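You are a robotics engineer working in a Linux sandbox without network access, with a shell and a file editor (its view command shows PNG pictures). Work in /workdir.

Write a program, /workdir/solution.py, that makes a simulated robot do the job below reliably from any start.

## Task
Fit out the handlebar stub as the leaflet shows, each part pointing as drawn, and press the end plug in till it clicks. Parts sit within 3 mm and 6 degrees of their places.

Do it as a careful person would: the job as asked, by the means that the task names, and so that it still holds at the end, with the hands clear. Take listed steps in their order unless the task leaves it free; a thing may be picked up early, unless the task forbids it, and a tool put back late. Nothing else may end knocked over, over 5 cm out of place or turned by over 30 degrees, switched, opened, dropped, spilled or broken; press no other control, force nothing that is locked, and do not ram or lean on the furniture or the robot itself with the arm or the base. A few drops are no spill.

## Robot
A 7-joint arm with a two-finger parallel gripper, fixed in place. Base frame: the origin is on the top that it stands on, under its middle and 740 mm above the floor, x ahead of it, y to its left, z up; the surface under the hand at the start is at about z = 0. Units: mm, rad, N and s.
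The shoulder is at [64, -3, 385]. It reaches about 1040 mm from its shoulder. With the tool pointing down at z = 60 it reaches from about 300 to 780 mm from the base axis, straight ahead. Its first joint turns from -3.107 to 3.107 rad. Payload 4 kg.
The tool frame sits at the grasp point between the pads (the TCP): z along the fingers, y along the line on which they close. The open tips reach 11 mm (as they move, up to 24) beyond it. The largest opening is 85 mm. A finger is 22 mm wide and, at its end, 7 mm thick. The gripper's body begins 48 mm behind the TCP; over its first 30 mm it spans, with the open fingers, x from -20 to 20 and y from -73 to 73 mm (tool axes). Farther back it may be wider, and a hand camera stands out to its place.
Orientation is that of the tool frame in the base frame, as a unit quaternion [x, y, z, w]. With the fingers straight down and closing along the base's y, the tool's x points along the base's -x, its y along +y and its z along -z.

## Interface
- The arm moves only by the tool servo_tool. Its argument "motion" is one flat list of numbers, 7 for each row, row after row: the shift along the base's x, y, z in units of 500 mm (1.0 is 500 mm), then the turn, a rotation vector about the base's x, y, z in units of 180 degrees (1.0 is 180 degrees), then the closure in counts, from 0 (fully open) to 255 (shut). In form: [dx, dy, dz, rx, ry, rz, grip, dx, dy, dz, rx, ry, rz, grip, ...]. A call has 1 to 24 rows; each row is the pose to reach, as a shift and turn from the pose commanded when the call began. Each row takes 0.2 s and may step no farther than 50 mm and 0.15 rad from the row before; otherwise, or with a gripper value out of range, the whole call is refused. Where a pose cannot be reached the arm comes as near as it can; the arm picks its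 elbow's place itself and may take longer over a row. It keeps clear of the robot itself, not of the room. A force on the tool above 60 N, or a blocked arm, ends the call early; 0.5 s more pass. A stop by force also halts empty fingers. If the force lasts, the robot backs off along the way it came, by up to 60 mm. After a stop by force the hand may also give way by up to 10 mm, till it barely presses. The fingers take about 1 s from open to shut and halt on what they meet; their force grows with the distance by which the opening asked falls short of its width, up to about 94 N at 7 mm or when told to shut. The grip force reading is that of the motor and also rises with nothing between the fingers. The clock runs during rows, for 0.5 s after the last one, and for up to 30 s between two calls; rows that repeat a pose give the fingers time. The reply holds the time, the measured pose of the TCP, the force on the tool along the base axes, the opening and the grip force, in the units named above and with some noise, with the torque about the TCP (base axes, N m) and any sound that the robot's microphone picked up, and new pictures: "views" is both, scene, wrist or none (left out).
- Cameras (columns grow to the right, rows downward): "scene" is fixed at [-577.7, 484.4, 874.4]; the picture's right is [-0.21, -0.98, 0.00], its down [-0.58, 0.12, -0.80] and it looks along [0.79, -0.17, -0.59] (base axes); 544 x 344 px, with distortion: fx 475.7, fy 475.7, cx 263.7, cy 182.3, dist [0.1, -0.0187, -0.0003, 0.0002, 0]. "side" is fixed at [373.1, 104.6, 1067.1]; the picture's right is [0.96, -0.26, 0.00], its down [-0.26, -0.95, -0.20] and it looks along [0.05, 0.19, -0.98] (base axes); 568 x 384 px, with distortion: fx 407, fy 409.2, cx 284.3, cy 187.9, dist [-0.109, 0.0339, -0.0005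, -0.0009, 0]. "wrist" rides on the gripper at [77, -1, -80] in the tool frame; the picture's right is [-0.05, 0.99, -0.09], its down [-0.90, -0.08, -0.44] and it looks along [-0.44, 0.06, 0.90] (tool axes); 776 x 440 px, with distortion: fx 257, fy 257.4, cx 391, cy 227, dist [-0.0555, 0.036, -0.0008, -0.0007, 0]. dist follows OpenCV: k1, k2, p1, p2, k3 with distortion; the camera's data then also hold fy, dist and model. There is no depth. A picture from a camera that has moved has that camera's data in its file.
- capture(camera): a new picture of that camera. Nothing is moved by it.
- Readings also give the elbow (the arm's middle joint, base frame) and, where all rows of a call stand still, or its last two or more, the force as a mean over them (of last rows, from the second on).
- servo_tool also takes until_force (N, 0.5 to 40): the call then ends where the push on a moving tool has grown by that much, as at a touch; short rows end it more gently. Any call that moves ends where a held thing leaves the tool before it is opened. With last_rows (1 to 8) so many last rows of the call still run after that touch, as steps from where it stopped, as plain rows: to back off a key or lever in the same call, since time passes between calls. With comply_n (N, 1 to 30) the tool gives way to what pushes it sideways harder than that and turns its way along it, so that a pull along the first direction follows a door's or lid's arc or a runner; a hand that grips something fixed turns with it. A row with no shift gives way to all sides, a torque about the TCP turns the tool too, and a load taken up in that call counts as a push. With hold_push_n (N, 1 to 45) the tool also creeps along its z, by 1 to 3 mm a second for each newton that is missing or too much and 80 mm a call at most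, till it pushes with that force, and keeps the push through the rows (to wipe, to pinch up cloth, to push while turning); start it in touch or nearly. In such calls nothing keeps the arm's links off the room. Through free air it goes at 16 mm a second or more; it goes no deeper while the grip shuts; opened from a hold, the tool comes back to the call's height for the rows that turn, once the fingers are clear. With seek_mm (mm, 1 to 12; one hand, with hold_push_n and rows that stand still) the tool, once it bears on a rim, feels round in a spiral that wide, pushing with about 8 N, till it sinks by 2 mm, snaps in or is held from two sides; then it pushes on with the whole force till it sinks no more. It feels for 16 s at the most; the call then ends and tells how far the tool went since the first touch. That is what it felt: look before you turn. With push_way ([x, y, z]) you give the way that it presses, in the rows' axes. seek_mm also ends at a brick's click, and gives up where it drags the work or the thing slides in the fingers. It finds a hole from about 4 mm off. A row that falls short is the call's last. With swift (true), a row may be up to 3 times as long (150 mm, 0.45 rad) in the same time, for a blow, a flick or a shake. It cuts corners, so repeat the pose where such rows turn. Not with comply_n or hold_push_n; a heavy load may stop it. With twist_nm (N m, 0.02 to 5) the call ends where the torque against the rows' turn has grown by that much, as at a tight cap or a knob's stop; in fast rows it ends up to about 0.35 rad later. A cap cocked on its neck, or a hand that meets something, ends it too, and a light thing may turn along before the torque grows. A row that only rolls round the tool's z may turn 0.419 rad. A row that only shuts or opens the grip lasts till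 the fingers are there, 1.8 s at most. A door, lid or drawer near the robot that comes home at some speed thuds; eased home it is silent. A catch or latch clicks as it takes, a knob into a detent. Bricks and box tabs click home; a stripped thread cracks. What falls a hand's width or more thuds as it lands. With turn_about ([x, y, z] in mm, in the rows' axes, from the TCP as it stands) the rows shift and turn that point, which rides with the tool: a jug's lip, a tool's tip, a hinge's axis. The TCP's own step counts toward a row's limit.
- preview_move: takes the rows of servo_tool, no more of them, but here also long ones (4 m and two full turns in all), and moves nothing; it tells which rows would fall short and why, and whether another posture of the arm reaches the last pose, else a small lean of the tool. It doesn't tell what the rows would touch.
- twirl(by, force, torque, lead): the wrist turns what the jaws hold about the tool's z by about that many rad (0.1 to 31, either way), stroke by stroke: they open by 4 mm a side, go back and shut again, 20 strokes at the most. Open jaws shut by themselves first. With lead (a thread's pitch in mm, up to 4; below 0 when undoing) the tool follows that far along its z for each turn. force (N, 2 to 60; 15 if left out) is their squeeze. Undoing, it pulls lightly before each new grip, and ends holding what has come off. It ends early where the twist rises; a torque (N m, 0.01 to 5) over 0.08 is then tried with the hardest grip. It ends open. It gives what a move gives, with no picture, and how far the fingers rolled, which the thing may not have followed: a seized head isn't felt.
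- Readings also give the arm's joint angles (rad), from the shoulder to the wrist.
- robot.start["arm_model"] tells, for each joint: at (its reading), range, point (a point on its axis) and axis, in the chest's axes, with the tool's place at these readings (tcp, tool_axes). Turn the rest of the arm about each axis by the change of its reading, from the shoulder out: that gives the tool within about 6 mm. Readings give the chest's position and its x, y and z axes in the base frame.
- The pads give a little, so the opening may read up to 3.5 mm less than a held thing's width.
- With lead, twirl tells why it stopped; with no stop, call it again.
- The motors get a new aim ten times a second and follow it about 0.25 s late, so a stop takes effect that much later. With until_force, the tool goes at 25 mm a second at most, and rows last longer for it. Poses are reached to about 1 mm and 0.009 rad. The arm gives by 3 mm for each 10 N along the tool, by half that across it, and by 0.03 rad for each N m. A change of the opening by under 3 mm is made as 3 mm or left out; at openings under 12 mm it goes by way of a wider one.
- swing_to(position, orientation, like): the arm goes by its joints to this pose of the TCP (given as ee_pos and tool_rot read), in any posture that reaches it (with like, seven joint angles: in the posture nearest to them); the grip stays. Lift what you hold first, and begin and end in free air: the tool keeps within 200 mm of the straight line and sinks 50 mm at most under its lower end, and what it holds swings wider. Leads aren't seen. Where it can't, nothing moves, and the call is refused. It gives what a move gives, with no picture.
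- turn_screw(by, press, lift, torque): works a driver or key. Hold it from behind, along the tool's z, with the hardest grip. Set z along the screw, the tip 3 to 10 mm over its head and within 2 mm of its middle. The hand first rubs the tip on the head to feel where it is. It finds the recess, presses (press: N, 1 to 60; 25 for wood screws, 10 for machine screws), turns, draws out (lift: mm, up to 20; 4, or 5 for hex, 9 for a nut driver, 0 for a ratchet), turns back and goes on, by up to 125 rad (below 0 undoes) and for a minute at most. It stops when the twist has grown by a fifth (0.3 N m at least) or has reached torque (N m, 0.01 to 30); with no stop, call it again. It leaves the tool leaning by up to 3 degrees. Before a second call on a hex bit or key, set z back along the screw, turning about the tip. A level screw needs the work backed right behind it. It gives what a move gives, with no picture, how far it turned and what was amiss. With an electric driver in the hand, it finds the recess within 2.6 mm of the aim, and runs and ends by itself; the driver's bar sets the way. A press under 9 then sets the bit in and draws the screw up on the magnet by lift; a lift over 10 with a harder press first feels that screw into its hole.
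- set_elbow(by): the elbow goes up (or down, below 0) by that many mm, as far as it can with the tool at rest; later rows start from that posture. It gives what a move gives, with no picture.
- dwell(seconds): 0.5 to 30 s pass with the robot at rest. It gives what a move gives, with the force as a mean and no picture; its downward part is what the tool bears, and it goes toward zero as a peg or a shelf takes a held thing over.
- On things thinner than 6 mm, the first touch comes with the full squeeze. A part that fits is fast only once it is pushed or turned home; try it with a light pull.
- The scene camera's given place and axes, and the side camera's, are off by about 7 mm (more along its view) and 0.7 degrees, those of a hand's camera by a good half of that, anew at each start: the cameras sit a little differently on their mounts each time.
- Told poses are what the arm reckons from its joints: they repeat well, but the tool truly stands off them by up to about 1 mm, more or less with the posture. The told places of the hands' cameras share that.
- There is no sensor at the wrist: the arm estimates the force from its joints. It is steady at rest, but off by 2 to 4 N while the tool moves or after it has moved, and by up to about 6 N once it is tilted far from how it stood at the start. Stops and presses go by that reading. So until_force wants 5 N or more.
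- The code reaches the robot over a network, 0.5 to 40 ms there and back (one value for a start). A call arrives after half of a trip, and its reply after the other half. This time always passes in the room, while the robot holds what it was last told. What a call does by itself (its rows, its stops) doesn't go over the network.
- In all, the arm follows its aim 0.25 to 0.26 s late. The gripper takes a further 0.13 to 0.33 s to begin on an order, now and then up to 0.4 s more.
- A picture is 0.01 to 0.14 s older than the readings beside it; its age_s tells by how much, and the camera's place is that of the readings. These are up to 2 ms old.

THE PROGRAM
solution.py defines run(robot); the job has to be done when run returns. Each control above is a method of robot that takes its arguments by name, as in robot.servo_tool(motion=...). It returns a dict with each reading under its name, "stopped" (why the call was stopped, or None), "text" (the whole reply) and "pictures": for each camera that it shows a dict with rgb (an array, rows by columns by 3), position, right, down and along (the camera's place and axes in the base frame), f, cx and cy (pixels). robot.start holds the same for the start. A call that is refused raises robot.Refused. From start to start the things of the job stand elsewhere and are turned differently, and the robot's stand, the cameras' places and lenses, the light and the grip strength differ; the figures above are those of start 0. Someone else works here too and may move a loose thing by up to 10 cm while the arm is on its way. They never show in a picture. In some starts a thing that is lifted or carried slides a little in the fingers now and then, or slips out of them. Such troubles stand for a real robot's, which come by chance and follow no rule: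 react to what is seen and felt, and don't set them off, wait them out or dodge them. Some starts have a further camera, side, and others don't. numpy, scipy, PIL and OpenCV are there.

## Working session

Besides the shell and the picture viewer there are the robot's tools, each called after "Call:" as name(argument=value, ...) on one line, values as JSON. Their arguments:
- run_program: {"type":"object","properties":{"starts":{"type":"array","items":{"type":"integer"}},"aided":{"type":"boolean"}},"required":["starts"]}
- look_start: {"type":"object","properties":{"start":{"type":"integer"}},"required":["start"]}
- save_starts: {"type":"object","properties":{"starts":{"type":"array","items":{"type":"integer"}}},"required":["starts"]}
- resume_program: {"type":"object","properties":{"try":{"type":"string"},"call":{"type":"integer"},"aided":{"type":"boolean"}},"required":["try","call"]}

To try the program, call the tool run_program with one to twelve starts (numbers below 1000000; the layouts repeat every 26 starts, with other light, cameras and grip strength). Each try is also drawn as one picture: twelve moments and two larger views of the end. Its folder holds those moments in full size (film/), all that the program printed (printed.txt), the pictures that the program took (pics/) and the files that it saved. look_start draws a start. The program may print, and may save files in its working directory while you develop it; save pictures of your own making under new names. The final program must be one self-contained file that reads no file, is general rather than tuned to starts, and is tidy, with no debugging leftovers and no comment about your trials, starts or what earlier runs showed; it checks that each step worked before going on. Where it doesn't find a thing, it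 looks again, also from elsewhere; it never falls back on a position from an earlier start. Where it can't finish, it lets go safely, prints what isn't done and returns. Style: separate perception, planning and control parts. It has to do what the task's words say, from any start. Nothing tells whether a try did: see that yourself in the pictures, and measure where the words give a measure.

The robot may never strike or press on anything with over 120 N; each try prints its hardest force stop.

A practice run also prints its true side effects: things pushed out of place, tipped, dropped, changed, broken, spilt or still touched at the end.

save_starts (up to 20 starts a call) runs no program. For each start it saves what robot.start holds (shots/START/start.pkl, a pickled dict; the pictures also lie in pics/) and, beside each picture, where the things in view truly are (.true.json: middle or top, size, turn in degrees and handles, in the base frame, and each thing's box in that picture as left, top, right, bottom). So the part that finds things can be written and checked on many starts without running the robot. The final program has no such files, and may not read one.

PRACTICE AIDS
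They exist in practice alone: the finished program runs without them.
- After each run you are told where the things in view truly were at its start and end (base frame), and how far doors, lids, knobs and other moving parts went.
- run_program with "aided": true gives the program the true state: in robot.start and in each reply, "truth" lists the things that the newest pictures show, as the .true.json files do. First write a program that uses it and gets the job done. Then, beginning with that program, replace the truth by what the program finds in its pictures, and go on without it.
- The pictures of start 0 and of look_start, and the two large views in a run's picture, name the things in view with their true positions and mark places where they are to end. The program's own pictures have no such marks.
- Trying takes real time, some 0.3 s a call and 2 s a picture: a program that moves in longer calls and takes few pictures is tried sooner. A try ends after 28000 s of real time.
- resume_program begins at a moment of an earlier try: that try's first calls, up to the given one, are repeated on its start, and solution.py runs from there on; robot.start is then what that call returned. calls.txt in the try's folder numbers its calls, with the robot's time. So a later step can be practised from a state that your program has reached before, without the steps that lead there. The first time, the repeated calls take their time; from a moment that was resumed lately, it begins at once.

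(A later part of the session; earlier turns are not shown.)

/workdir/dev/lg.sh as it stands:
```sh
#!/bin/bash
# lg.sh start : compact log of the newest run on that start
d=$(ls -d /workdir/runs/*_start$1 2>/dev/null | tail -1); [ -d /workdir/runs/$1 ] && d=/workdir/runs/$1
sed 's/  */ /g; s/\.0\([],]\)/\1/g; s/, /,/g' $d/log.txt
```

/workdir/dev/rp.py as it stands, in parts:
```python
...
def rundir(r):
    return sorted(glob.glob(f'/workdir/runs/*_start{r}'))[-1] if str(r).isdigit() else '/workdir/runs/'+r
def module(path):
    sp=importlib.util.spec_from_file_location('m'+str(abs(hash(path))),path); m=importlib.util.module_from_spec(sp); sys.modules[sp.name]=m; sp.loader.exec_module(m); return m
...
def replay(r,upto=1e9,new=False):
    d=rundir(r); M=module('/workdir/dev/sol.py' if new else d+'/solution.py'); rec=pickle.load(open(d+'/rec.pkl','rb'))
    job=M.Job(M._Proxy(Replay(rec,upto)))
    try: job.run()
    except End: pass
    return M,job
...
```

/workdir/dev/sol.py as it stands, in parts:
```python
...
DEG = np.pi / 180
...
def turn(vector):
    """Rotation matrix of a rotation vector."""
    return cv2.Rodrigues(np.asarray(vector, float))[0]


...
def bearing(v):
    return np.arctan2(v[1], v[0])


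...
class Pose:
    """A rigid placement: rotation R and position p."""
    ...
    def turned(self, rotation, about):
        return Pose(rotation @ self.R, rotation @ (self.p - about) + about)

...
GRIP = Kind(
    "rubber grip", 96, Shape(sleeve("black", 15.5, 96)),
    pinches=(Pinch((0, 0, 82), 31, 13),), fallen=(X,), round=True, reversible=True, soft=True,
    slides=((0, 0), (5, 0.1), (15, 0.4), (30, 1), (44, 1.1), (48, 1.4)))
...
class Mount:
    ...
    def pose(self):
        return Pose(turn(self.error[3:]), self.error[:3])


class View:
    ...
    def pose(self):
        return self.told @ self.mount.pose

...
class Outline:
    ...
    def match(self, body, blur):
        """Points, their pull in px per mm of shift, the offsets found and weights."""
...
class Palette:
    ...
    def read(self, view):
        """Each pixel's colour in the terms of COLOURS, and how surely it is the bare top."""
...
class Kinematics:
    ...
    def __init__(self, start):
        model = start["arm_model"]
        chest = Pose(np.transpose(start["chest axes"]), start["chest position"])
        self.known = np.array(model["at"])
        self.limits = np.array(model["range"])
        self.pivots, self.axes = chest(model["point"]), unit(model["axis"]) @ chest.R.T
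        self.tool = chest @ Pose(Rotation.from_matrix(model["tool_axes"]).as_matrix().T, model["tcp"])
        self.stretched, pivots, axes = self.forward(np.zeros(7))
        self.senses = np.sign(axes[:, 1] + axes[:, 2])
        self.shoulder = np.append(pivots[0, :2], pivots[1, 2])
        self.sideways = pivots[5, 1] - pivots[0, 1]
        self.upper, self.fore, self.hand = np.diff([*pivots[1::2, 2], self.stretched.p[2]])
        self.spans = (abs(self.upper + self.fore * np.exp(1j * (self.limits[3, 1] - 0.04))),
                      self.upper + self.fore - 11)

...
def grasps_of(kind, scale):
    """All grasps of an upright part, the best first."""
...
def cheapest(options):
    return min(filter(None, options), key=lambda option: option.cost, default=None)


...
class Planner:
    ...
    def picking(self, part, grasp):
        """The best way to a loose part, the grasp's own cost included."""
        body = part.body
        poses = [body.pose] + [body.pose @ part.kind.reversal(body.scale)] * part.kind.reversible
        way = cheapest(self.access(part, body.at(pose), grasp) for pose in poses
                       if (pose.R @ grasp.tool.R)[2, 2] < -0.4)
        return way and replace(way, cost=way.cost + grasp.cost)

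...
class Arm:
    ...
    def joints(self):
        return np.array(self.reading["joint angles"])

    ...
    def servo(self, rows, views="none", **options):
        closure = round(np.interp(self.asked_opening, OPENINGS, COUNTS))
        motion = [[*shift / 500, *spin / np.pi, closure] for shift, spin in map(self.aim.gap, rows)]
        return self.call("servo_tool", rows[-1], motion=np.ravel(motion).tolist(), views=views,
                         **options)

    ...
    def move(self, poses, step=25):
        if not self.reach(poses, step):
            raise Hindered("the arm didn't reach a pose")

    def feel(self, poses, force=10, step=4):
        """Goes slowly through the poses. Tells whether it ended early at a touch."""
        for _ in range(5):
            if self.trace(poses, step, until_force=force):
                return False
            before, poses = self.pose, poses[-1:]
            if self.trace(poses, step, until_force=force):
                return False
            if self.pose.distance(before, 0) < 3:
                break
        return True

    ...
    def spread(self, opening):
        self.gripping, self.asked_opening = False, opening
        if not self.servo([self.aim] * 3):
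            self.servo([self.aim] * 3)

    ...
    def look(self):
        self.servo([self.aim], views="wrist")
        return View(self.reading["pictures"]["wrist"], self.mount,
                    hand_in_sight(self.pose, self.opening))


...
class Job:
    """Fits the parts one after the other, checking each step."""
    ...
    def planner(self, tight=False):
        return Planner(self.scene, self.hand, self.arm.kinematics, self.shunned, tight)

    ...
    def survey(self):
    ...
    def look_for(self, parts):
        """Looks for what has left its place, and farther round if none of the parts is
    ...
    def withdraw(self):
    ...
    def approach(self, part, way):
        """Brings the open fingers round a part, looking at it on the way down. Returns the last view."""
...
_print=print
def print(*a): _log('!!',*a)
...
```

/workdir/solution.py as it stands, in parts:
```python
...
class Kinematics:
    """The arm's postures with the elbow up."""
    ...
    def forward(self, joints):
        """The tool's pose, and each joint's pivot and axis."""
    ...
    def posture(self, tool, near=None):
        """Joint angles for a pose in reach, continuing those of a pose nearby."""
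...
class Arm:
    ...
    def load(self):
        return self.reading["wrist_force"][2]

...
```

```bash
cd /workdir; dev/lg.sh 54 | awk '/PLAN rubber/{f=1} f{print}' | grep "PLAN\|!!\|left the tool\|route\|REFUSED\|3r \[0,0,0\].* w [0-9.]* \([1-9][0-9]*\.[0-9]\)\|follow \(hand\|pushed\)" | sed 's/stopped in//; s/: the held thing left.*//; s/ open [0-9]* n[0-9]//g; s/servo //; s/F \[[^]]*\]//; s/rubber grip//; s/ | err.*//' | cut -c1-130 | head -90
```

```text
PLAN  stub [[11,-7,107] w7 lean 45 c0.20 at [339,377,-9] tilt 0] [[11,-7,107] w7 lean 45 c1.30 at [400,303,112] tilt 0] 3.6s
 REFUSED swing_to it found no way there; nothing moved
 #424 1113s 3r [0,0,0] -> [332.3,390.4,109.3]  w 4.5 60.2 
 follow hand  d [-0.9,-1.6,0.2] rot [0.4,-0.1,-0.4] sup 0.29>0.78
 route (20,[392,392,392,392,392,392,392,392,392,392,392]) 0.0s
 #426 1118s 24r [7.6,-7.5,284.2] -> [331.3,389.8,385.9]  w 0.0 51.0 thud,thud  row 19
!! Step 5,: it slipped out of the fingers.
 route (42,[259,265,270,270,270,270,270,267,258,256]) 0.0s
 route (43,[81,84,86,88,91,93,94,94,94,94]) 0.0s
 route None 0.0s
 route (43,[81,84,86,88,91,93,94,94,94,94]) 0.0s
 route (42,[147,147,147,147,147,147,95,95,95,95]) 0.0s
 route (42,[147,147,147,147,147,147,95,95,95,95]) 0.0s
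 route None 0.0s
 route (35,[175,175,175,175,175,175,175,175,175,175]) 0.0s
 route (42,[165,165,331,331,331,331,331,331,331,331]) 0.0s
 route None 0.0s
 route (42,[165,165,331,331,331,331,331,331,331,331]) 0.0s
PLAN  SHIFT [[4,-0,51] w32 lean 20 c0.37 at [253,304,7] tilt 90] [[4,-0,51] w32 lean -70 c0.87 at [634,219,-9] tilt 0] 6.2s
 #467 1220s 3r [0,0,0] -> [296.6,339.1,24.9]  w 25.5 2.7 
 route None 0.0s
 #471 1232s swing -> [636.7,213.6,316.6]  w 25.2 0.0 thud,thud the held thing left the tool; the commanded pose is now the measure
!! Step 5,: it slipped out of the fingers.
 route (32,[94,94,94,94,94,94,94,94,94]) 0.0s
 route (46,[156,213,217,217,222,222,222,222,222,216,216]) 0.0s
 route (32,[94,94,94,94,94,94,94,94,94]) 0.0s
 route (46,[156,213,217,217,222,222,222,222,222,216,216]) 0.0s
 route (46,[142,214,219,219,219,219,219,219,218,211,211]) 0.0s
 route (46,[142,214,219,219,219,219,219,219,218,211,211]) 0.0s
 route (46,[141,216,220,221,221,221,221,221,219,209,209]) 0.0s
 route (46,[141,216,220,221,221,221,221,221,219,209,209]) 0.0s
PLAN  SHIFT [[3,-0,50] w32 lean 10 c0.18 at [467,194,7] tilt 90] [[3,-0,50] w32 lean -80 c0.76 at [556,195,-9] tilt 0] 4.9s
 #514 1339s 3r [0,0,0] -> [517.1,206.8,24.1]  w 25.2 3.4 
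 route (33,[110,110,110,110,110,110,110,110,110,110]) 0.0s
 #523 1379s swing -> [539.1,195.3,327.7]  w 24.9 0.1 thud the held thing left the tool; the commanded pose is now the measured one
!! Step 5,: it slipped out of the fingers.
 route (38,[80,82,84,86,88,90,92,93,93,93,93]) 0.0s
 route (80,[77,79,82,120,179,224,224,224,125]) 0.1s
 route (38,[80,82,84,86,88,91,93,94,94,94,94]) 0.0s
 route (80,[77,80,82,119,177,217,217,217,123]) 0.1s
 route (31,[89,91,93,94,94,94,94,94,94,94,94,94]) 0.0s
 route None 0.0s
 route (79,[78,80,83,98,162,209,211,211,211,122]) 0.1s
 route (31,[90,92,94,95,95,95,95,95,95,95,95,95]) 0.0s
 route None 0.0s
 route (78,[78,80,83,98,158,206,207,207,207,125]) 0.1s
 route (30,[91,93,96,96,96,96,96,96,96,96,96]) 0.0s
 route None 0.0s
 route (77,[78,81,84,105,152,200,203,203,203,124]) 0.1s
 route (30,[92,94,97,97,97,97,97,97,97,97,97]) 0.0s
 route None 0.0s
 route None 0.0s
 route (77,[78,81,84,102,149,197,200,200,200,123]) 0.1s
 route (48,[93,96,97,97,97,97,97,97,97]) 0.0s
PLAN  SHIFT [[4,0,51] w32 lean 22 c0.28 at [812,140,8] tilt 91] [[4,0,51] w32 lean -69 c0.50 at [706,207,-9] tilt 0] 5.1s
 #568 1492s 3r [0,0,0] -> [768.8,175.1,25.2]  w 25.2 2.9  row 3
 #569 1493s 3r [0,0,0] -> [768.8,175.1,25.2]  w 25.5 2.8 
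 route (48,[93,96,97,97,97,97,97,97,97]) 0.0s
 follow pushed  d [0.3,-0,0] rot [0,-0.1,0.1] sup 0.49>0.62
PLAN  stub [((0,0,82),0,0,0) c0.00 at [706,207,-9] tilt 0] [((0,0,82),0,0,0) c0.30 at [400,303,73] tilt 0] 0.8s
 #594 1561s 3r [0,0,0] -> [705.6,206.7,85.8]  w 28.8 1.9 
 route (48,[153,163,174,184,252,252,322,322,322]) 0.0s
!! Step 5,: it slipped out of the fingers.
PLAN bell stub [((0,-25,21.4),30,270,0) c0.50 at [400,303,45] tilt 0] [((0,-25,21.4),30,270,0) c0.50 at [400,303,45] tilt 0] 0.3s
 #627 1649s 3r [0,0,0] -> [390.3,270.5,82.5]  w 37.2 46.0 
 route (56,[120,218,231,231,231,231,231,224,223]) 0.0s
 route (57,[109,218,231,233,233,233,233,228,226,226]) 0.0s
 route (55,[177,210,226,227,227,227,227,216,216,216,216]) 0.0s
 route (56,[129,211,229,229,229,229,229,219,219]) 0.0s
 route (47,[114,253,255,261,261,261,261,256,225,225,225]) 0.0s
 route (55,[141,209,223,223,223,223,223,217,217,207,207]) 0.0s
 route (55,[140,209,224,224,224,224,224,217,217,208,208]) 0.0s
PLAN  SHIFT [[4,0,51] w32 lean 22 c0.28 at [495,115,8] tilt 91] [[4,0,51] w32 lean -69 c1.17 at [472,423,-9] tilt 0] 4.8s
 #673 1770s 3r [0,0,0] -> [512.2,168.7,23.9]  w 26.0 3.7  row 3
 #674 1771s 3r [0,0,0] -> [512.3,168.8,24.4]  w 22.7 5.2 
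 route (55,[140,209,223,223,223,223,223,218,218,207,207]) 0.0s
 follow pushed  d [0.3,0.1,0] rot [-0,-0.1,-0] sup 0.54>0.67
PLAN  stub [((0,0,82),0,0,0) c0.00 at [472,423,-9] tilt 0] [((0,0,82),0,0,0) c0.30 at [400,303,73] tilt 0] 0.8s
 #699 1839s 3r [0,0,0] -> [471.9,423.4,85.5]  w 29.1 1.4 
 route (42,[175,185,321,321,321,321,321,321,321,321]) 0.0s
!! Step 5,: it slipped out of the fingers.
 route (51,[327,327,327,327,327,327,327,327,327,327]) 0.0s
 route (51,[327,327,327,327,327,327,327,327,327,327]) 0.0s
 route (50,[329,329,329,329,329,329,329,329,329,329]) 0.0s
 route (50,[329,329,329,329,329,329,329,329,329,329]) 0.0s
 route (48,[331,331,331,331,331,331,331,331,331]) 0.0s
 route (43,[331,331,331,331,331,331,331,331,331,331]) 0.0s
 route (48,[331,331,331,331,331,331,331,331,331]) 0.0s
 route (43,[331,331,331,331,331,331,331,331,331,331]) 0.0s
PLAN  SHIFT [[3,-0,50] w32 lean 10 c0.18 at [393,408,7] tilt 90] [[3,-0,50] w32 lean -80 c1.61 at [472,423,-9] tilt 0] 5.4s
```

```bash
cd /workdir/dev && cat > t65.py <<'E'
"""across holds of the grip: width, force, seconds held, creep (truth), outcome"""
import glob,pickle,sys,numpy as np,re
from scipy.spatial.transform import Rotation as Ro
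for d in sorted(glob.glob('/workdir/runs/0[4-9]*')):
    try: L=open(d+'/log.txt').read().split('\n')
    except: continue
    out=[]; cur=None; kind=None
    for l in L:
        l=l.strip(); m=re.match(r'PLAN (.*?) (stub|SHIFT|DRAG)',l)
        if m: kind,purpose=m[1],m[2]
        m=re.match(r'#(\d+) (\d+)s .*-> (\[.*?\]).* w ([\d.]+) ([\d.]+)',l)
        if m and kind=='rubber grip':
            t,w,f=int(m[2]),float(m[4]),float(m[5])
            if f>1.1 and 9<w<36 and not cur: cur=dict(t=t,w=w,f=[f],p=purpose)
            elif cur and f>0.4 and w<36: cur['f'].append(f); cur['w']=w
            elif cur:
                if cur['p']!='DRAG': out.append(f"{cur['p'][0]} w{cur['w']:.0f} {np.median(cur['f']):.1f}N {t-cur['t']}s{' SLIP' if 'left the tool' in l or w<cur['w']+2 else ''}")
                cur=None
    if out: print(d[-12:].replace('start',''),' | '.join(out))
E
python t65.py | cut -c1-330; cd ..;  dev/lg.sh 54 | awk '/#514 /{f=1} /#524 /{f=0} /#594 /{f=1} /#603 /{f=0} /#699 /{f=1} /#708 /{f=0} f{print}' | cut -c1-150
```

```text
/040_22 s w28 4.5N 45s
/040_24 s w25 2.6N 20s | S w28 2.2N 25s | s w26 3.8N 28s | S w28 2.5N 50s | s w31 2.8N 26s SLIP | S w27 2.8N 31s | s w25 2.9N 27s | S w28 3.1N 40s | S w28 2.7N 31s | s w32 2.2N 29s SLIP
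/040_25 s w29 31.4N 57s
/041_24 s w16 77.5N 74s | s w16 74.2N 51s | s w16 65.8N 68s | s w24 6.9N 64s | s w23 7.4N 63s
s/041_9 s w14 63.6N 78s | s w14 59.2N 54s | s w14 57.9N 67s | s w20 7.8N 62s | s w20 7.5N 64s
s/042_9 S w22 3.8N 35s | S w22 4.3N 32s | S w22 3.8N 39s | S w22 4.5N 40s
/046_10 s w24 2.8N 24s | S w27 2.6N 13s SLIP | S w27 3.0N 23s | s w31 3.3N 48s | s w30 3.4N 62s | s w23 2.5N 19s | S w26 2.2N 30s SLIP | s w24 2.9N 35s | S w26 2.9N 28s | s w24 2.8N 24s | S w27 2.6N 23s
/046_24 s w25 3.1N 29s | S w28 2.6N 23s | s w25 2.4N 24s | S w28 2.5N 33s | s w30 2.2N 29s SLIP | S w27 2.7N 24s | s w25 2.5N 24s | S w28 2.4N 32s | s w25 2.7N 24s | S w28 2.5N 46s | s w25 2.5N 22s
s/046_8 s w30 3.0N 24s SLIP | S w28 3.6N 36s | s w26 3.5N 54s | s w25 2.8N 17s | S w28 3.1N 23s | s w26 2.6N 26s | S w28 3.9N 27s | s w32 3.0N 38s SLIP | S w28 2.8N 26s | s w25 2.6N 25s | S w28 3.1N 23s
s/046_9 s w22 2.9N 35s | S w22 3.5N 26s | s w22 2.3N 23s | S w24 2.5N 26s | s w26 2.7N 32s SLIP | S w24 2.3N 34s | s w22 3.9N 22s | S w24 2.5N 29s | s w28 2.6N 74s | s w22 2.3N 20s
/047_11 s w29 12.4N 39s | s w24 5.1N 26s SLIP | s w29 11.2N 40s | s w29 6.5N 41s | s w22 8.6N 1s SLIP | s w22 8.4N 62s | s w26 2.9N 9s SLIP | S w26 2.9N 28s SLIP | S w26 2.8N 24s | s w29 2.8N 32s SLIP | S w24 6.8N 1s SLIP | S w26 2.9N 23s
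/047_26 s w23 6.4N 56s | s w21 8.8N 56s | s w24 4.7N 54s | s w28 10.7N 35s | s w20 12.0N 55s | s w29 12.9N 36s
/047_35 s w28 6.1N 30s SLIP | s w23 10.1N 54s | s w28 18.1N 36s | s w28 11.9N 35s | s w21 18.2N 56s | s w24 6.1N 2s SLIP | s w28 6.3N 38s
s/047_9 s w28 3.0N 51s | s w22 3.9N 55s | s w24 2.4N 56s | s w25 2.2N 6s SLIP | S w25 1.8N 27s | s w23 3.0N 56s | s w19 7.9N 2s SLIP | S w19 8.8N 30s | s w19 8.1N 63s | s w24 2.4N 55s
/048_10 S w25 4.1N 28s | s w28 2.2N 11s SLIP | s w24 5.8N 46s | S w25 4.7N 17s SLIP | S w25 4.5N 30s | s w27 2.2N 52s
/049_19 s w24 4.2N 46s
/049_24 s w29 1.6N 47s
/049_26 s w26 2.9N 45s | s w29 11.3N 46s | s w28 19.0N 50s | s w28 8.0N 50s | s w28 13.7N 49s | s w28 11.2N 49s | s w28 19.5N 49s
s/049_9 s w28 16.5N 61s | s w29 16.7N 49s | s w24 2.0N 45s | s w28 9.2N 51s | s w25 2.2N 6s SLIP | S w22 3.9N 27s | s w25 1.6N 44s | s w24 2.0N 43s | s w28 9.4N 55s | s w25 2.5N 6s SLIP | S w22 4.2N 40s | S w22 3.7N 23s
/050_23 S w26 9.2N 23s SLIP
/051_26 s w28 15.4N 71s | s w28 11.7N 88s | s w24 4.3N 44s | s w28 2.1N 31s
/057_29 S w28 8.0N 11s SLIP | S w28 7.7N 54s | s w32 5.0N 45s
/058_35 s w26 3.5N 4s SLIP | s w28 3.8N 46s
/059_36 s w30 3.5N 43s
/059_37 s w29 5.9N 37s
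/060_40 s w28 3.2N 41s
/060_43 s w28 7.9N 44s
/063_52 s w24 2.3N 61s | s w30 19.1N 37s
/063_54 S w26 2.7N 12s SLIP | S w25 3.3N 40s SLIP | S w25 2.9N 34s | s w29 1.7N 21s SLIP | S w23 5.1N 30s | s w30 1.4N 16s SLIP | S w23 5.7N 39s | s w28 1.9N 31s SLIP | S w25 3.9N 6s SLIP | S w26 2.7N 30s | s w30 1.3N 16s SLIP | S w23 5.9N 32s | s w29 1.9N 5s SLIP | S w25 3.1N 36s | S w25 3.7N 40s
 #514 1339s servo 3r [0,0,0] -> [517.1,206.8,24.1] F [0,1,1] w 25.2 3.4 
 set_down [[3,-0,50] w32 lean -80 open 50 n2 c0.76 at [556,195,-9] tilt 0]
 route (33,[110,110,110,110,110,110,110,110,110,110]) 0.0s
 #515 1344s servo 24r [3.7,-1.9,86.2] -> [520.5,205.4,110.3] F [1,-0,0] w 25.2 3.0 
 #516 1349s servo 24r [4.1,-2.2,0] -> [524.8,203.1,109.8] F [1,-0,-1] w 25.2 3.3 
 #517 1355s servo 24r [3.4,-1.8,0] -> [528.5,200.9,110.5] F [1,-0,-0] w 25.2 3.4 
 #518 1360s servo 24r [3.6,-1.9,0] -> [532.1,199.2,110.6] F [2,-0,-1] w 25.2 3.3 
 #519 1364s servo 24r [4.9,-2.6,0] -> [537,194.5,115.2] F [2,0,-2] w 25.2 2.7 stopped in row 18: the arm was blocked (forearm on something outside); t
 #520 1367s servo 13r [0,0,192.9] -> [536.9,194.9,308.1] F [2,-0,-1] w 25.2 3.3 
 #521 1371s swing -> [428,-119.1,343.4] F [2,-2,-1] w 25.2 3.4 
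 #522 1374s swing -> [437.9,-101,369.7] F [2,-2,-1] w 25.2 2.8 
 #523 1379s swing -> [539.1,195.3,327.7] F [1,0,-2] w 24.9 0.1 thud the held thing left the tool; the commanded pose is now the measured one 
!! Step 5,rubber grip: it slipped out of the fingers.
 #594 1561s servo 3r [0,0,0] -> [705.6,206.7,85.8] F [1,0,1] w 28.8 1.9 
 route (48,[153,163,174,184,252,252,322,322,322]) 0.0s
 #595 1566s servo 24r [-55.4,17.5,82.2] -> [650.3,224,167.6] F [-2,-0,-0] w 28.8 2.5 
 #596 1571s servo 24r [-78.1,24.7,20.9] -> [571.9,248.7,188.4] F [-1,-1,0] w 29.1 1.5 
 #597 1577s servo 24r [-64,20.2,86.4] -> [507.6,269.1,274.8] F [-0,-0,-1] w 29.1 1.5 
 #598 1582s servo 24r [-69.4,21.9,46.7] -> [438.7,290.9,321.8] F [1,-1,1] w 28.3 0.0 thud 
!! Step 5,rubber grip: it slipped out of the fingers.
 #599 1583s servo 3r [0,0,0] -> [438.8,290.8,321.7] F [0,-1,1] w 23.2 0.1 
 #600 1585s servo 3r [0,0,0] -> [438.8,290.8,321.7] F [0,-1,1] w 19.3 0.0 
 #601 1586s servo 3r [0,0,0] -> [438.8,290.8,321.7] F [0,-1,1] w 14.3 0.0 
 forget rubber grip
 #602 1588s servo 3r [0,0,0] -> [438.8,290.8,321.7] F [0,-1,1] w 49.3 0.1 
 #699 1839s servo 3r [0,0,0] -> [471.9,423.4,85.5] F [-0,-0,0] w 29.1 1.4 
 route (42,[175,185,321,321,321,321,321,321,321,321]) 0.0s
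 #700 1845s servo 24r [-11.3,-18.8,162.8] -> [460.3,404.6,248.8] F [-1,-1,1] w 28.8 0.7 
 #701 1850s servo 24r [-16.8,-28,73.1] -> [442.9,376.2,321.1] F [1,1,0] w 29.7 2.3 
 #702 1855s servo 24r [-21.1,-35.1,0] -> [421.9,340.8,320.8] F [0,0,1] w 28.8 0.0 thud,thud 
!! Step 5,rubber grip: it slipped out of the fingers.
 #703 1857s servo 3r [0,0,0] -> [422.3,341,321.1] F [1,-0,1] w 23.5 0.1 
 #704 1858s servo 3r [0,0,0] -> [422.4,341,321.1] F [0,-0,1] w 19.6 0.0 
 #705 1859s servo 3r [0,0,0] -> [422.4,341,321] F [1,-0,1] w 14.8 0.0 
 forget rubber grip
 #706 1861s servo 3r [0,0,0] -> [422.4,341,321] F [1,-0,1] w 49.6 0.0 
 #707 1862s servo 4r [-0.1,-0.3,47.9] -> [422.1,340.5,369.3] F [0,-1,0] w 49.6 0.0 
```

```bash
cd /workdir && grep -l "was blocked" runs/0[3-9]*/log.txt | while read f; do grep -H "was blocked" $f | sed 's/runs.//; s/.log.txt: */ /; s/F \[.*was blocked//; s/; the com.*//' | cut -c1-170; done | tail -20; cd dev; python - <<'E'
from rp import *
d=rundir(54); M=module(d+'/solution.py'); rec=[r for r in pickle.load(open(d+'/rec.pkl','rb')) if not isinstance(r[2],str)]
K=M.Kinematics(rec[0][2]); print(K.hand,K.fore,K.upper)
for n in range(514,524):
    r=rec[n][2]; j=np.array(r['joint angles']); T,piv,_=K.forward(j); jm=K.posture(T,j)
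    print(n,j.round(2),'elbow',piv[3].round(),'wrist',piv[5].round(),'model',jm.round(2),K.forward(jm)[1][3].round())
E
```

```text
063_start54 #519 1364s servo 24r [4.9, -2.6, 0.0] -> [537.0, 194.5, 115.2]  (forearm on something outside)
309.5001439814421 314.4307749712259 420.7617604464901
514 [ 0.4   1.08 -0.01  1.45 -0.02  0.78 -0.15] elbow [403. 139. 585.] wrist [567. 220. 329.] model [ 0.41  1.07  0.    1.45 -0.04  0.79 -0.14] [402. 141. 585.]
515 [ 0.34  0.84 -0.17  1.66  0.28  0.66  0.4 ] elbow [356. 100. 666.] wrist [511. 217. 419.] model [ 0.45  0.83 -0.    1.66  0.08  0.64  0.57] [342. 129. 669.]
516 [ 0.51  0.76 -0.02  1.95  0.95  0.26  0.85] elbow [316. 138. 689.] wrist [424. 212. 403.] model [0.53 0.76 0.   1.95 0.92 0.24 0.87] [314. 141. 689.]
517 [ 1.35  1.17  1.1   2.2   0.92 -0.58  1.6 ] elbow [154. 378. 545.] wrist [346. 209. 361.] model [0.63 0.82 0.   2.17 2.31 0.52 0.56] [312. 177. 672.]
518 [ 1.65  1.82  1.44  2.33  0.63 -0.94  2.44] elbow [ 39. 406. 274.] wrist [281. 205. 292.] model [0.74 1.03 0.   2.3  2.45 1.09 1.42] [330. 241. 600.]
519 [ 1.83  2.19  1.45  2.33  0.5  -0.84  2.91] elbow [-17. 330. 136.] wrist [251. 200. 234.] model [0.8  1.23 0.   2.3  2.39 1.46 2.08] [339. 282. 525.]
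520 [ 1.55  1.88  2.16  2.44  1.02 -1.3   3.06] elbow [ 83. 399. 252.] wrist [251. 200. 428.] model [0.8  0.57 0.   2.41 2.26 1.07 2.5 ] [222. 160. 738.]
521 [ 1.39  1.22  1.86  2.39  2.16 -0.46  2.81] elbow [144. 389. 523.] wrist [307. 121. 497.] model [0.45 0.34 0.   2.36 1.34 1.1  3.48] [190.  57. 781.]
522 [ 1.52  1.05  1.75  2.43  2.63 -0.17  2.9 ] elbow [ 91. 367. 588.] wrist [283. 135. 496.] model [0.54 0.32 0.   2.4  1.43 1.17 3.98] [177.  64. 784.]
523 [0.89 0.74 0.06 2.47 2.31 1.41 3.06] elbow [243. 216. 696.] wrist [234. 196. 382.] model [ 0.84  0.74 -0.    2.47  2.31  1.44  3.09] [253. 207. 696.]
```

```bash
cd /workdir/dev && cat > t66.py <<'E'
"""servo stretches between swings in which the elbow swivels"""
from rp import *
M=module('/workdir/dev/sol.py'); rows=[]
for d in sorted(glob.glob('/workdir/runs/0[5-9]*')):
    try: rec=[r for r in pickle.load(open(d+'/rec.pkl','rb')) if not isinstance(r[2],str)]
    except: continue
    if 'arm_model' not in rec[0][2]: continue
    K=M.Kinematics(rec[0][2]); n=1
    while n<len(rec):
        big=lambda r:r[0]=='servo_tool' and np.linalg.norm(r[1]['motion'][-4:-1])*np.pi>0.05 and 'until_force' not in r[1]
        if not big(rec[n]): n+=1; continue
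        a=n; j=np.array(rec[n-1][2]['joint angles']); jm=K.posture(K.forward(j)[0],j); J=[jm]; real=[j]
        while n<len(rec) and big(rec[n]):
            T=K.forward(np.array(rec[n-1][2]['joint angles']))[0]
            for m in np.reshape(rec[n][1]['motion'],(-1,7)):
                J.append(K.posture(M.Pose(M.turn(m[3:6]*np.pi)@T.R,T.p+m[:3]*500),J[-1]))
            real.append(np.array(rec[n][2]['joint angles'])); n+=1
        J=np.array(J); real=np.array(real); el=min(K.forward(q)[1][3][2]-K.forward(K.posture(K.forward(q)[0]))[1][3][2] for q in real)
        rows.append((d[-11:].replace('start',''),a,np.abs(real[:,2]).max().round(2),round(el),np.abs(J[:,5]).min().round(2),np.ptp(J[:,4]).round(2),J[0,4:].round(1).tolist(),J[-1,4:].round(1).tolist(),real[-1,4:].round(1).tolist()))
pickle.dump(rows,open('/tmp/routes.pkl','wb'))
print(len(rows))
for r in sorted(rows,key=lambda r:-r[2])[:22]: print(*r)
print('fine ones with large j5 travel')
for r in sorted([r for r in rows if r[2]<0.6 and r[5]>1.2],key=lambda r:r[4])[:14]: print(*r)
E
python t66.py | sed 's/, /,/g'
```

```text
330
057_29 461 1.61 -420 0.37 2.4 [-0.3,0.9,-1.9] [-2.7,1.4,-3.0] [-0.5,-1.0,-3.1]
063_54 515 1.45 -389 0.23 2.5 [-0.0,0.8,-0.1] [2.4,1.6,2.4] [0.5,-0.8,2.9]
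052_29 769 1.43 -138 0.3 0.01 [-0.0,0.3,-2.8] [0.0,1.0,2.6] [1.0,1.4,1.7]
063_54 1129 1.41 -116 1.06 1.19 [0.2,1.1,-2.6] [-1.0,1.8,2.3] [0.3,1.6,1.8]
060_41 485 1.4 -132 0.31 0.01 [0.0,0.3,-2.5] [0.0,0.9,2.4] [1.0,1.3,1.5]
057_29 103 1.21 -61 0.43 0.64 [-0.3,0.7,-2.0] [0.3,0.6,2.2] [1.0,1.0,1.5]
060_43 318 1.21 -103 0.68 0.01 [0.0,0.7,-2.3] [0.0,1.0,2.9] [1.0,1.3,2.2]
058_28 313 1.19 -84 0.45 0.01 [0.0,0.5,-1.7] [0.0,0.9,2.2] [0.8,1.2,1.5]
062_51 97 1.19 -61 0.5 0.23 [0.2,0.5,-2.1] [-0.1,1.2,2.5] [0.6,1.3,1.9]
051_28 329 1.16 -77 0.45 0.01 [0.0,0.5,-1.8] [-0.0,0.9,2.1] [0.8,1.2,1.4]
057_30 105 1.16 -73 0.69 0.11 [0.1,0.7,-2.7] [-0.0,1.4,2.7] [0.7,1.6,2.2]
063_54 570 1.16 -63 0.84 0.74 [0.4,0.8,1.8] [1.1,1.5,-2.2] [-0.1,1.4,-1.9]
063_54 882 1.15 -190 0.04 4.49 [1.3,-0.1,-1.1] [5.6,-1.3,-3.4] [0.0,-0.8,1.6]
057_33 43 1.1 -15 0.42 0.63 [-0.2,0.7,-0.4] [0.4,0.5,2.0] [0.8,0.7,1.6]
058_32 298 1.1 -53 0.68 0.49 [-0.2,1.0,-2.5] [0.3,0.7,1.9] [1.0,1.1,1.3]
057_32 304 1.09 -53 0.68 0.48 [-0.1,0.9,-2.6] [0.3,0.7,1.8] [1.0,1.1,1.3]
062_50 137 1.08 -59 0.51 0.43 [0.4,0.5,-2.0] [-0.1,1.6,2.7] [0.7,1.7,2.3]
057_32 76 1.03 -53 0.76 0.32 [0.2,0.8,-1.7] [-0.1,1.5,2.7] [0.5,1.6,2.2]
058_32 77 1.03 -54 0.76 0.32 [0.3,0.8,-1.7] [-0.1,1.5,2.7] [0.5,1.6,2.2]
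058_28 113 1.02 -52 0.6 0.14 [0.1,0.6,-3.0] [-0.1,1.5,2.6] [0.5,1.6,2.2]
063_54 954 1.02 -100 0.25 2.32 [-0.4,0.4,-1.1] [1.7,1.3,-2.9] [-1.7,-0.7,0.2]
051_27 192 1.01 -97 0.95 1.02 [0.7,0.9,-1.4] [-0.4,1.3,2.7] [0.6,1.4,2.1]
fine ones with large j5 travel
052_31 271 0.04 0 0.04 1.41 [0.1,-0.2,-0.5] [-0.1,0.9,-1.0] [-0.1,0.9,-1.0]
062_50 498 0.08 -1 0.06 3.05 [-0.1,1.1,-0.1] [-3.1,1.3,3.1] [-0.0,-1.3,0.1]
058_35 199 0.18 -2 0.35 1.62 [-1.0,0.7,-1.3] [0.6,1.3,0.7] [0.6,1.3,0.7]
062_49 177 0.26 -6 0.36 2.04 [-0.4,-0.9,-0.0] [-2.4,-1.3,0.6] [-2.6,-1.2,0.7]
059_39 132 0.21 -4 0.37 1.78 [-1.2,0.6,-1.4] [0.6,1.7,0.9] [0.6,1.7,0.9]
063_53 264 0.28 -6 0.4 1.23 [0.4,0.7,2.5] [-0.8,0.8,-0.5] [-1.0,1.0,-0.3]
061_47 232 0.22 -5 0.44 1.71 [-2.5,0.6,-0.2] [-0.8,1.3,-1.1] [-0.9,1.3,-1.1]
061_44 253 0.26 -6 0.46 1.95 [-1.5,0.7,-0.8] [0.5,1.7,0.6] [0.4,1.6,0.7]
057_30 146 0.21 -1 0.47 1.65 [0.9,0.7,0.8] [-0.7,0.9,-1.2] [-0.8,0.9,-1.1]
052_31 115 0.21 -2 0.48 1.53 [-1.1,0.9,-0.7] [0.5,1.5,0.5] [0.5,1.5,0.5]
062_49 313 0.27 -9 0.49 1.99 [2.5,1.0,-0.2] [0.6,1.8,0.8] [0.6,1.8,0.8]
057_30 189 0.21 -4 0.55 1.85 [-1.4,0.8,-0.7] [0.5,1.7,0.6] [0.5,1.7,0.7]
061_46 194 0.31 -1 0.55 1.54 [0.2,1.3,0.1] [-1.4,0.8,-0.6] [-1.4,0.9,-0.6]
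063_55 445 0.18 -4 0.58 1.72 [2.3,0.9,-0.1] [0.6,1.8,0.9] [0.6,1.8,0.9]
```

```bash
cd /workdir && sed -n '590,598p' runs/063_start54/calls.txt | cut -c1-150; dev/lg.sh 52 | grep -B1 -A1 "3r \[0,0,0\].* w 2[0-9.]* [0-9]\.[0-9]" | grep "^ #" | cut -c1-110 | head; ls dev | tr '\n' ' '; cat > solution.py <<'E'
import numpy as np
O,C=(0, 13.1, 31.9, 52.1, 69.5, 85.2), (255, 215, 160, 100, 50, 0)
def run(robot):
    c=lambda w: round(float(np.interp(w,O,C)))
    t=[t for t in robot.servo_tool(motion=[0,0,0,0,0,0,c(48)],views='wrist')['truth'] if 'grip' in t['name']][0]; print(t)
    W=t['size'][2]/96*31
    for i in range(12):
        o=[]
        for s in (3.6,7):
            r=robot.servo_tool(motion=[0,0,0,0,0,0,c(W-s)]*3,views='none'); o.append((r['grip_width'],r['grip_force']))
        r=robot.servo_tool(motion=[0,0,0,0,0,0,c(W+14)]*3,views='none')
        r=robot.servo_tool(motion=[0,0,0,0,0,4/180,c(W+14),0,0,0,0,0,8/180,c(W+14)],views='wrist')
        t=[t for t in r['truth'] if 'grip' in t['name']][0]
        print(i*8,o,t['yaw'],t['size'],t['centre'])
E
```

```text
590 1553.9 s servo_tool
591 1554.6 s servo_tool
592 1557.6 s servo_tool
593 1558.3 s servo_tool
594 1560.6 s servo_tool
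595 1566.0 s servo_tool
596 1571.3 s servo_tool
597 1576.7 s servo_tool
598 1582.0 s servo_tool
 #69 184s swing -> [490.6,411.7,363.8] F [-2,1,1] w 85.3 0.1 
 #70 186s servo 3r [0,0,0] -> [490.6,411.5,364.8] F [-1,-0,1] w 27.9 0.0 
 #71 187s servo 4r [0,0,-66.1] -> [490.6,411.3,298.3] F [-0,1,2] w 27.9 0.0 
 #251 639s servo 3r [0,0,0] -> [145.7,334.7,89] F [-2,-1,3] w 24.5 2.6 
 #302 762s servo 3r [0,0,0] -> [444.5,184.3,88.8] F [-2,0,2] w 26.5 1.5 
cal.pkl cal28.pkl cal28b.pkl d.py dims.py e1.py e2.py e3.py e4.py e5.py e6.py ed.py exp1.py falls.py final.py leaf.py lg.sh lib0.py m1.py m2.py map.py measure.py ov.py pics.py rp.py sc sc.py sh shots.py slips.py sm.py sol.py sol_old5.py src_old1 src_old2 src_old3 src_old4 src_old5 t1.py t10.py t11.py t12.py t13.py t14.py t15.py t16.py t17.py t18.py t19.py t2.py t20.py t21.py t22.py t23.py t24.py t25.py t26.py t27.py t28.py t29.py t3.py t30.py t31.py t32.py t33.py t4.py t40.py t41.py t42.py t43.py t44.py t45.py t46.py t47.py t48.py t49.py t5.py t50.py t51.py t52.py t53.py t54.py t55.py t56.py t57.py t58.py t59.py t6.py t60.py t61.py t62.py t63.py t64.py t65.py t66.py t7.py t8.py t9.py u.py x_cycle.py x_drop.py x_grip.py x_grip10.py x_grip11.py x_grip2.py x_grip3.py x_grip4.py x_grip5.py x_grip6.py x_grip7.py x_grip8.py x_grip9.py x_plug.py x_rock.py x_wall.py x_wall2.py x_wall3.py x_wring.py 
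```

Call:
resume_program(try="063_start54", call=593, aided=true)

```text
start 54: the program ran to its end; ended at 1623 s after 49 calls; force stops 0; side effects: none; picture: runs/064_start54/film.png
truly, at the start (base frame, mm): gear shifter middle [580.0, 274.0, -2.0], turned -47.0 degrees; brake lever middle [352.0, 162.0, 46.0], turned 43.0 degrees; brass bell middle [717.0, 334.0, 12.0], turned -171.0 degrees; lock ring middle [670.0, 104.0, -4.0], turned 131.0 degrees; rubber grip middle [336.0, 372.0, 41.0], turned -132.0 degrees; lock ring middle [496.0, 321.0, -4.0], turned -14.0 degrees; blue bar end middle [525.0, 144.0, 3.0], turned 110.0 degrees; end plug middle [246.0, 208.0, 3.0], turned -142.0 degrees; brass thumb nut middle [111.0, 275.0, 107.0], turned 4.0 degrees; clamping flange middle [111.0, 275.0, 93.0], turned 4.0 degrees; felt wheel middle [111.0, 275.0, 79.0], turned 4.0 degrees; worn wheel middle [111.0, 275.0, 60.0], turned 4.0 degrees; arbor leaflet middle [-29.0, 586.0, 134.0], turned 4.0 degrees; arbor shaft middle [111.0, 275.0, 57.0], turned 4.0 degrees; scrap tray middle [-24.0, 364.0, 4.0], turned -2.0 degrees; new wheel middle [-49.0, 254.0, 0.0], turned -9.0 degrees
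truly, at the end (base frame, mm): gear shifter middle [370.0, 301.0, 22.0], turned 4.0 degrees; brake lever middle [423.0, 305.0, 84.0], turned 3.0 degrees; brass bell middle [401.0, 290.0, 67.0], turned 3.0 degrees; lock ring middle [400.0, 303.0, 65.0], turned 31.0 degrees; rubber grip middle [339.0, 445.0, 7.0], turned -179.0 degrees; lock ring middle [496.0, 321.0, -4.0], turned -14.0 degrees; blue bar end middle [523.0, 156.0, 3.0], turned 110.0 degrees; end plug middle [246.0, 208.0, 3.0], turned -142.0 degrees; handlebar leaflet middle [583.0, 604.0, 134.0], turned -2.0 degrees
{'name': 'rubber grip', 'centre': [339.0, 445.0, 7.0], 'size': [33.0, 33.0, 100.0], 'yaw': -179.0, 'tilt': 90, 'foot_top_z': [-16.0, 30.0]}
0 [(28.3, 0.0), (25.2, 0.1)] -179.0 [33.0, 33.0, 100.0] [339.0, 445.0, 7.0]
8 [(28.3, 0.1), (25.2, 0.0)] -179.0 [33.0, 33.0, 100.0] [339.0, 445.0, 7.0]
16 [(28.3, 0.0), (25.2, 0.1)] -179.0 [33.0, 33.0, 100.0] [339.0, 445.0, 7.0]
24 [(28.3, 0.1), (25.2, 0.1)] -179.0 [33.0, 33.0, 100.0] [339.0, 445.0, 7.0]
32 [(28.3, 0.1), (25.2, 0.1)] -179.0 [33.0, 33.0, 100.0] [339.0, 445.0, 7.0]
40 [(28.3, 0.0), (25.2, 0.0)] -179.0 [33.0, 33.0, 100.0] [339.0, 445.0, 7.0]
48 [(28.3, 0.1), (25.2, 0.0)] -179.0 [33.0, 33.0, 100.0] [339.0, 445.0, 7.0]
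56 [(28.3, 0.0), (25.2, 0.0)] -179.0 [33.0, 33.0, 100.0] [339.0, 445.0, 7.0]
64 [(28.3, 0.0), (25.2, 0.1)] -179.0 [33.0, 33.0, 100.0] [339.0, 445.0, 7.0]
72 [(28.3, 0.1), (25.2, 0.1)] -179.0 [33.0, 33.0, 100.0] [339.0, 445.0, 7.0]
80 [(28.3, 0.1), (25.2, 0.1)] -179.0 [33.0, 33.0, 100.0] [339.0, 445.0, 7.0]
88 [(28.3, 0.0), (25.2, 0.0)] -179.0 [33.0, 33.0, 100.0] [339.0, 445.0, 7.0]
```

```bash
cd /workdir && head -c 1500 dev/x_grip11.py; for i in "" 2 3 4 5 6 7 8 9 10; do echo "--$i: $(grep -c . dev/x_grip$i.py) $(grep -m3 'for ' dev/x_grip$i.py | tr -s ' ' | cut -c1-70 | tr '\n' ';')"; done
cat > dev/x_probe.py <<'E'

def _run(robot):
    job=Job(robot); job.survey(); sc,arm=job.scene,job.arm; part=sc.parts[4]
    for _ in range(3):
        try:
            job.look_for([part]); P=job.planner()
            way=cheapest(P.picking(part,g) for g in grasps_of(GRIP,sc.stub.scale)[:24]); job.approach(part,way); break
        except Setback: job.withdraw()
    W=way.grasp.width; sgn=np.sign(arm.joints[6]); _print('W',round(W,1))
    for i in range(12):
        o=[]
        for s in (3.6,7,11):
            arm.spread(W-s); o.append(f"{arm.opening}/{arm.reading['grip_force']}")
        arm.spread(W+12); arm.move([arm.aim.turned(turn(Z*sgn*8*DEG),arm.aim.p)]); arm.look()
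        t=[t for t in arm.reading['truth'] if 'grip' in t['name']][0]
        _print(round((bearing(arm.pose.R[:,1])/DEG-t['yaw'])%90),*o,end=' | ')
E
cat dev/sol.py dev/x_probe.py > solution.py
```

```text
MODES=(('hook',25),('tap',25),('wedge',25),('hook',10),('wedge',10))
LEAFLET_ORDER=(GRIP,SHIFTER,LEVER,BELL,RING,RING,BAR_END,PLUG)
object.__setattr__(GRIP,'slides',((80,0),))
def _only(self):
    self.survey(); sc=self.scene; arm=self.arm; n=[0]
    def bottom(): return self.track_held().body.pose.p-sc.tube_top
    def grip(w,soft):
        if not arm.gripping: arm.spread(w-MODES[min(n[0],len(MODES)-1)][1]); arm.gripping=arm.reading['grip_force']>1.5
        return arm.gripping
    arm.grip=grip
    def thread(rim):
        W=self.hold.grasp.width; mode,sq=MODES[n[0]]; n[0]+=1; T=[]
        b=self.track_held().body
        p=arm.pose.turned(turn_onto(b.axis,Z),b.pose.p).shifted(-bottom()); ay=p.R[:,1]; ax=unit(np.cross(ay,Z))
        if mode=='wedge': ay,ax=ax,unit(np.cross(ax,Z))
        def at(y,z,t): return p.turned(turn(-ax*t*DEG),sc.tube_top).shifted(y*ay+z*Z)
        def go(*a,step=2):
            arm.trace([at(*a)],step); arm.servo([at(*a)])
            t=[t for t in arm.reading['truth'] if 'grip' in t['name']][0]; tl=min(t['tilt'],180-t['tilt'])
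            T.append(f"{a}:{W-arm.opening:.1f}/{arm.reading['grip_force']:.0f}/F{arm.load:.0f},{np.dot(arm.reading['wrist_force'],ay):.0f}/z{t['centre'][2]-48*sc.stub.scale*np.cos(tl*DEG)-sc.tube_top[2]:.0f}/t{tl}".replace(' ',''))
        try:
            if mode=='tap':
                go(30,5,0,step=8); go(30,-8,0,step=5)
                for y in (20,17,14,11): go(y,-8,0)
                go(30,-8,0,step=5); go(30,5,0,step--: 8  for p in sc.parts[:4]: sc.stack.append(p); p.body=sc.seat(p);
--2: 22  for p in sc.parts[:4]: sc.stack.append(p); p.body=sc.seat(p); for _ in range(16):;
--3: 17  for p in sc.parts[:4]: sc.stack.append(p); p.body=sc.seat(p);
--4: 30  for p in sc.parts[:4]: sc.stack.append(p); p.body=sc.seat(p); for gap in ((4,20) if n[0]==1 else (20,38) if n[0] in(2,4) else (20,4; for _ in range(16):;
--5: 39  for p in sc.parts[:4]: sc.stack.append(p); p.body=sc.seat(p); for name in (names if n[0]<3 else names[2::-1]+names[3:4]):; for i,s in enumerate([.5,1,.5,0,-.5,-1,-.5,0,0,0]):;
--6: 31  for p in sc.parts[:4]: sc.stack.append(p); p.body=sc.seat(p); arm.servo([arm.aim.shifted(-0.7*i*Z) for i in range(1,8)]); for _ in range(30):;
--7: 34  for p in sc.parts[:4]: sc.stack.append(p); p.body=sc.seat(p); arm.servo([arm.aim.shifted(-i*Z) for i in range(1,4)]); t=[t for t in arm.reading['truth'] if 'grip' in t['name']][0];
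--8: 38  for p in sc.parts[:4]: sc.stack.append(p); p.body=sc.seat(p); t=[t for t in arm.reading['truth'] if 'grip' in t['name']][0]; for _ in range(20):;
--9: 40  for p in sc.parts[:4]: sc.stack.append(p); p.body=sc.seat(p); t=[t for t in arm.reading['truth'] if 'grip' in t['name']][0]; for k in range(9):;
--10: 40  t=[t for t in arm.reading['truth'] if 'grip' in t['name']][0]; for sq in mode:; for k in range(1+(0<sq<4)):;
```

Call:
run_program(starts=[54,52], aided=true)

```text
start 54: the program ran to its end; ended at 210 s after 114 calls; force stops 0; side effects: none; picture: runs/065_start54/film.png
truly, at the start (base frame, mm): gear shifter middle [580.0, 274.0, -2.0], turned -47.0 degrees; brake lever middle [352.0, 162.0, 46.0], turned 43.0 degrees; brass bell middle [717.0, 334.0, 12.0], turned -171.0 degrees; lock ring middle [670.0, 104.0, -4.0], turned 131.0 degrees; rubber grip middle [336.0, 372.0, 41.0], turned -132.0 degrees; lock ring middle [496.0, 321.0, -4.0], turned -14.0 degrees; blue bar end middle [525.0, 144.0, 3.0], turned 110.0 degrees; end plug middle [246.0, 208.0, 3.0], turned -142.0 degrees; brass thumb nut middle [111.0, 275.0, 107.0], turned 4.0 degrees; clamping flange middle [111.0, 275.0, 93.0], turned 4.0 degrees; felt wheel middle [111.0, 275.0, 79.0], turned 4.0 degrees; worn wheel middle [111.0, 275.0, 60.0], turned 4.0 degrees; arbor leaflet middle [-29.0, 586.0, 134.0], turned 4.0 degrees; arbor shaft middle [111.0, 275.0, 57.0], turned 4.0 degrees; scrap tray middle [-24.0, 364.0, 4.0], turned -2.0 degrees; new wheel middle [-49.0, 254.0, 0.0], turned -9.0 degrees
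truly, at the end (base frame, mm): gear shifter middle [580.0, 274.0, -2.0], turned -47.0 degrees; brake lever middle [352.0, 162.0, 46.0], turned 43.0 degrees; brass bell middle [717.0, 334.0, 12.0], turned -171.0 degrees; lock ring middle [670.0, 104.0, -4.0], turned 131.0 degrees; rubber grip middle [336.0, 373.0, 41.0], turned -107.0 degrees; lock ring middle [496.0, 321.0, -4.0], turned -14.0 degrees; blue bar end middle [525.0, 144.0, 3.0], turned 110.0 degrees; end plug middle [246.0, 208.0, 3.0], turned -142.0 degrees; felt wheel middle [111.0, 275.0, 79.0], turned 4.0 degrees; clamping flange middle [111.0, 275.0, 93.0], turned 4.0 degrees; brass thumb nut middle [111.0, 275.0, 107.0], turned 4.0 degrees; worn wheel middle [111.0, 275.0, 60.0], turned 4.0 degrees; arbor shaft middle [111.0, 275.0, 57.0], turned 4.0 degrees; clamping flange middle [111.0, 275.0, 46.0], turned 4.0 degrees; handlebar leaflet middle [583.0, 604.0, 134.0], turned -2.0 degrees; scrap tray middle [-24.0, 364.0, 4.0], turned -2.0 degrees
W 32.2
67 28.8/1.5 25.2/3.5 22.1/8.6 | 83 28.8/1.3 24.4/3.6 21.6/7.2 | 83 28.8/1.5 24.4/3.7 21.6/6.6 | 84 28.8/1.6 24.9/4.3 22.1/6.7 | 83 27.2/0.1 24.1/3.9 22.4/6.8 | 84 28.3/2.0 25.2/4.1 22.4/5.9 | 1 28.3/2.4 25.2/4.9 22.4/7.1 | 9 28.3/1.8 25.2/3.8 22.4/7.4 | 23 28.3/1.5 25.2/3.2 22.1/6.5 | 24 28.3/1.9 25.2/4.3 22.1/6.9 | 31 28.3/1.9 25.2/3.5 22.4/6.6 |

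start 52: the program ran to its end; ended at 200 s after 117 calls; force stops 0; side effects: none; picture: runs/065_start52/film.png
truly, at the start (base frame, mm): gear shifter middle [436.0, 219.0, 7.0], turned 64.0 degrees; brake lever middle [479.0, 441.0, 50.0], turned -68.0 degrees; brass bell middle [288.0, 412.0, 19.0], turned -139.0 degrees; lock ring middle [657.0, 321.0, 5.0], turned -64.0 degrees; rubber grip middle [143.0, 333.0, 45.0], turned 31.0 degrees; lock ring middle [538.0, 163.0, 5.0], turned 38.0 degrees; blue bar end middle [617.0, 238.0, 11.0], turned 12.0 degrees; end plug middle [382.0, 394.0, 11.0], turned -112.0 degrees; brass thumb nut middle [83.0, 282.0, 110.0], turned 6.0 degrees; clamping flange middle [83.0, 282.0, 97.0], turned 6.0 degrees; felt wheel middle [83.0, 282.0, 83.0], turned 6.0 degrees; worn wheel middle [83.0, 282.0, 65.0], turned 6.0 degrees; arbor shaft middle [83.0, 282.0, 62.0], turned 6.0 degrees; arbor leaflet middle [-68.0, 587.0, 136.0], turned 6.0 degrees; scrap tray middle [-51.0, 390.0, 13.0], turned -15.0 degrees
truly, at the end (base frame, mm): gear shifter middle [436.0, 219.0, 7.0], turned 64.0 degrees; brake lever middle [479.0, 441.0, 50.0], turned -68.0 degrees; brass bell middle [288.0, 412.0, 19.0], turned -139.0 degrees; lock ring middle [657.0, 321.0, 5.0], turned -64.0 degrees; rubber grip middle [143.0, 335.0, 45.0], turned 34.0 degrees; lock ring middle [538.0, 163.0, 5.0], turned 38.0 degrees; blue bar end middle [617.0, 238.0, 11.0], turned 12.0 degrees; end plug middle [382.0, 394.0, 11.0], turned -112.0 degrees; felt wheel middle [83.0, 282.0, 83.0], turned 6.0 degrees; clamping flange middle [83.0, 282.0, 97.0], turned 6.0 degrees; worn wheel middle [83.0, 282.0, 65.0], turned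 6.0 degrees; brass thumb nut middle [83.0, 282.0, 110.0], turned 6.0 degrees; arbor shaft middle [83.0, 282.0, 62.0], turned 6.0 degrees; scrap tray middle [-51.0, 390.0, 13.0], turned -15.0 degrees; new wheel middle [-109.0, 239.0, 9.0], turned 47.0 degrees; arbor leaflet middle [-68.0, 587.0, 136.0], turned 6.0 degrees
W 29.5
0 25.5/2.0 21.1/5.5 18.7/10.0 | 9 25.5/2.1 21.8/4.6 18.7/9.9 | 20 25.5/1.8 23.1/3.2 18.0/11.7 | 25 25.5/1.6 22.4/3.6 18.0/10.8 | 31 25.5/1.4 21.8/5.2 18.7/9.6 | 40 25.5/2.0 21.8/4.8 18.7/9.4 | 52 25.5/1.4 21.1/4.7 15.0/39.1 | 58 24.8/1.4 21.8/4.8 18.7/10.0 | 66 25.5/2.0 20.7/6.2 19.0/9.3 | 75 25.5/1.1 20.7/6.1 18.7/9.3 | 83 25.5/1.0 20.7/5.8 18.7/8.2 | 86 25.5/1.8 22.8/3.0 20.1/9.8 |
```

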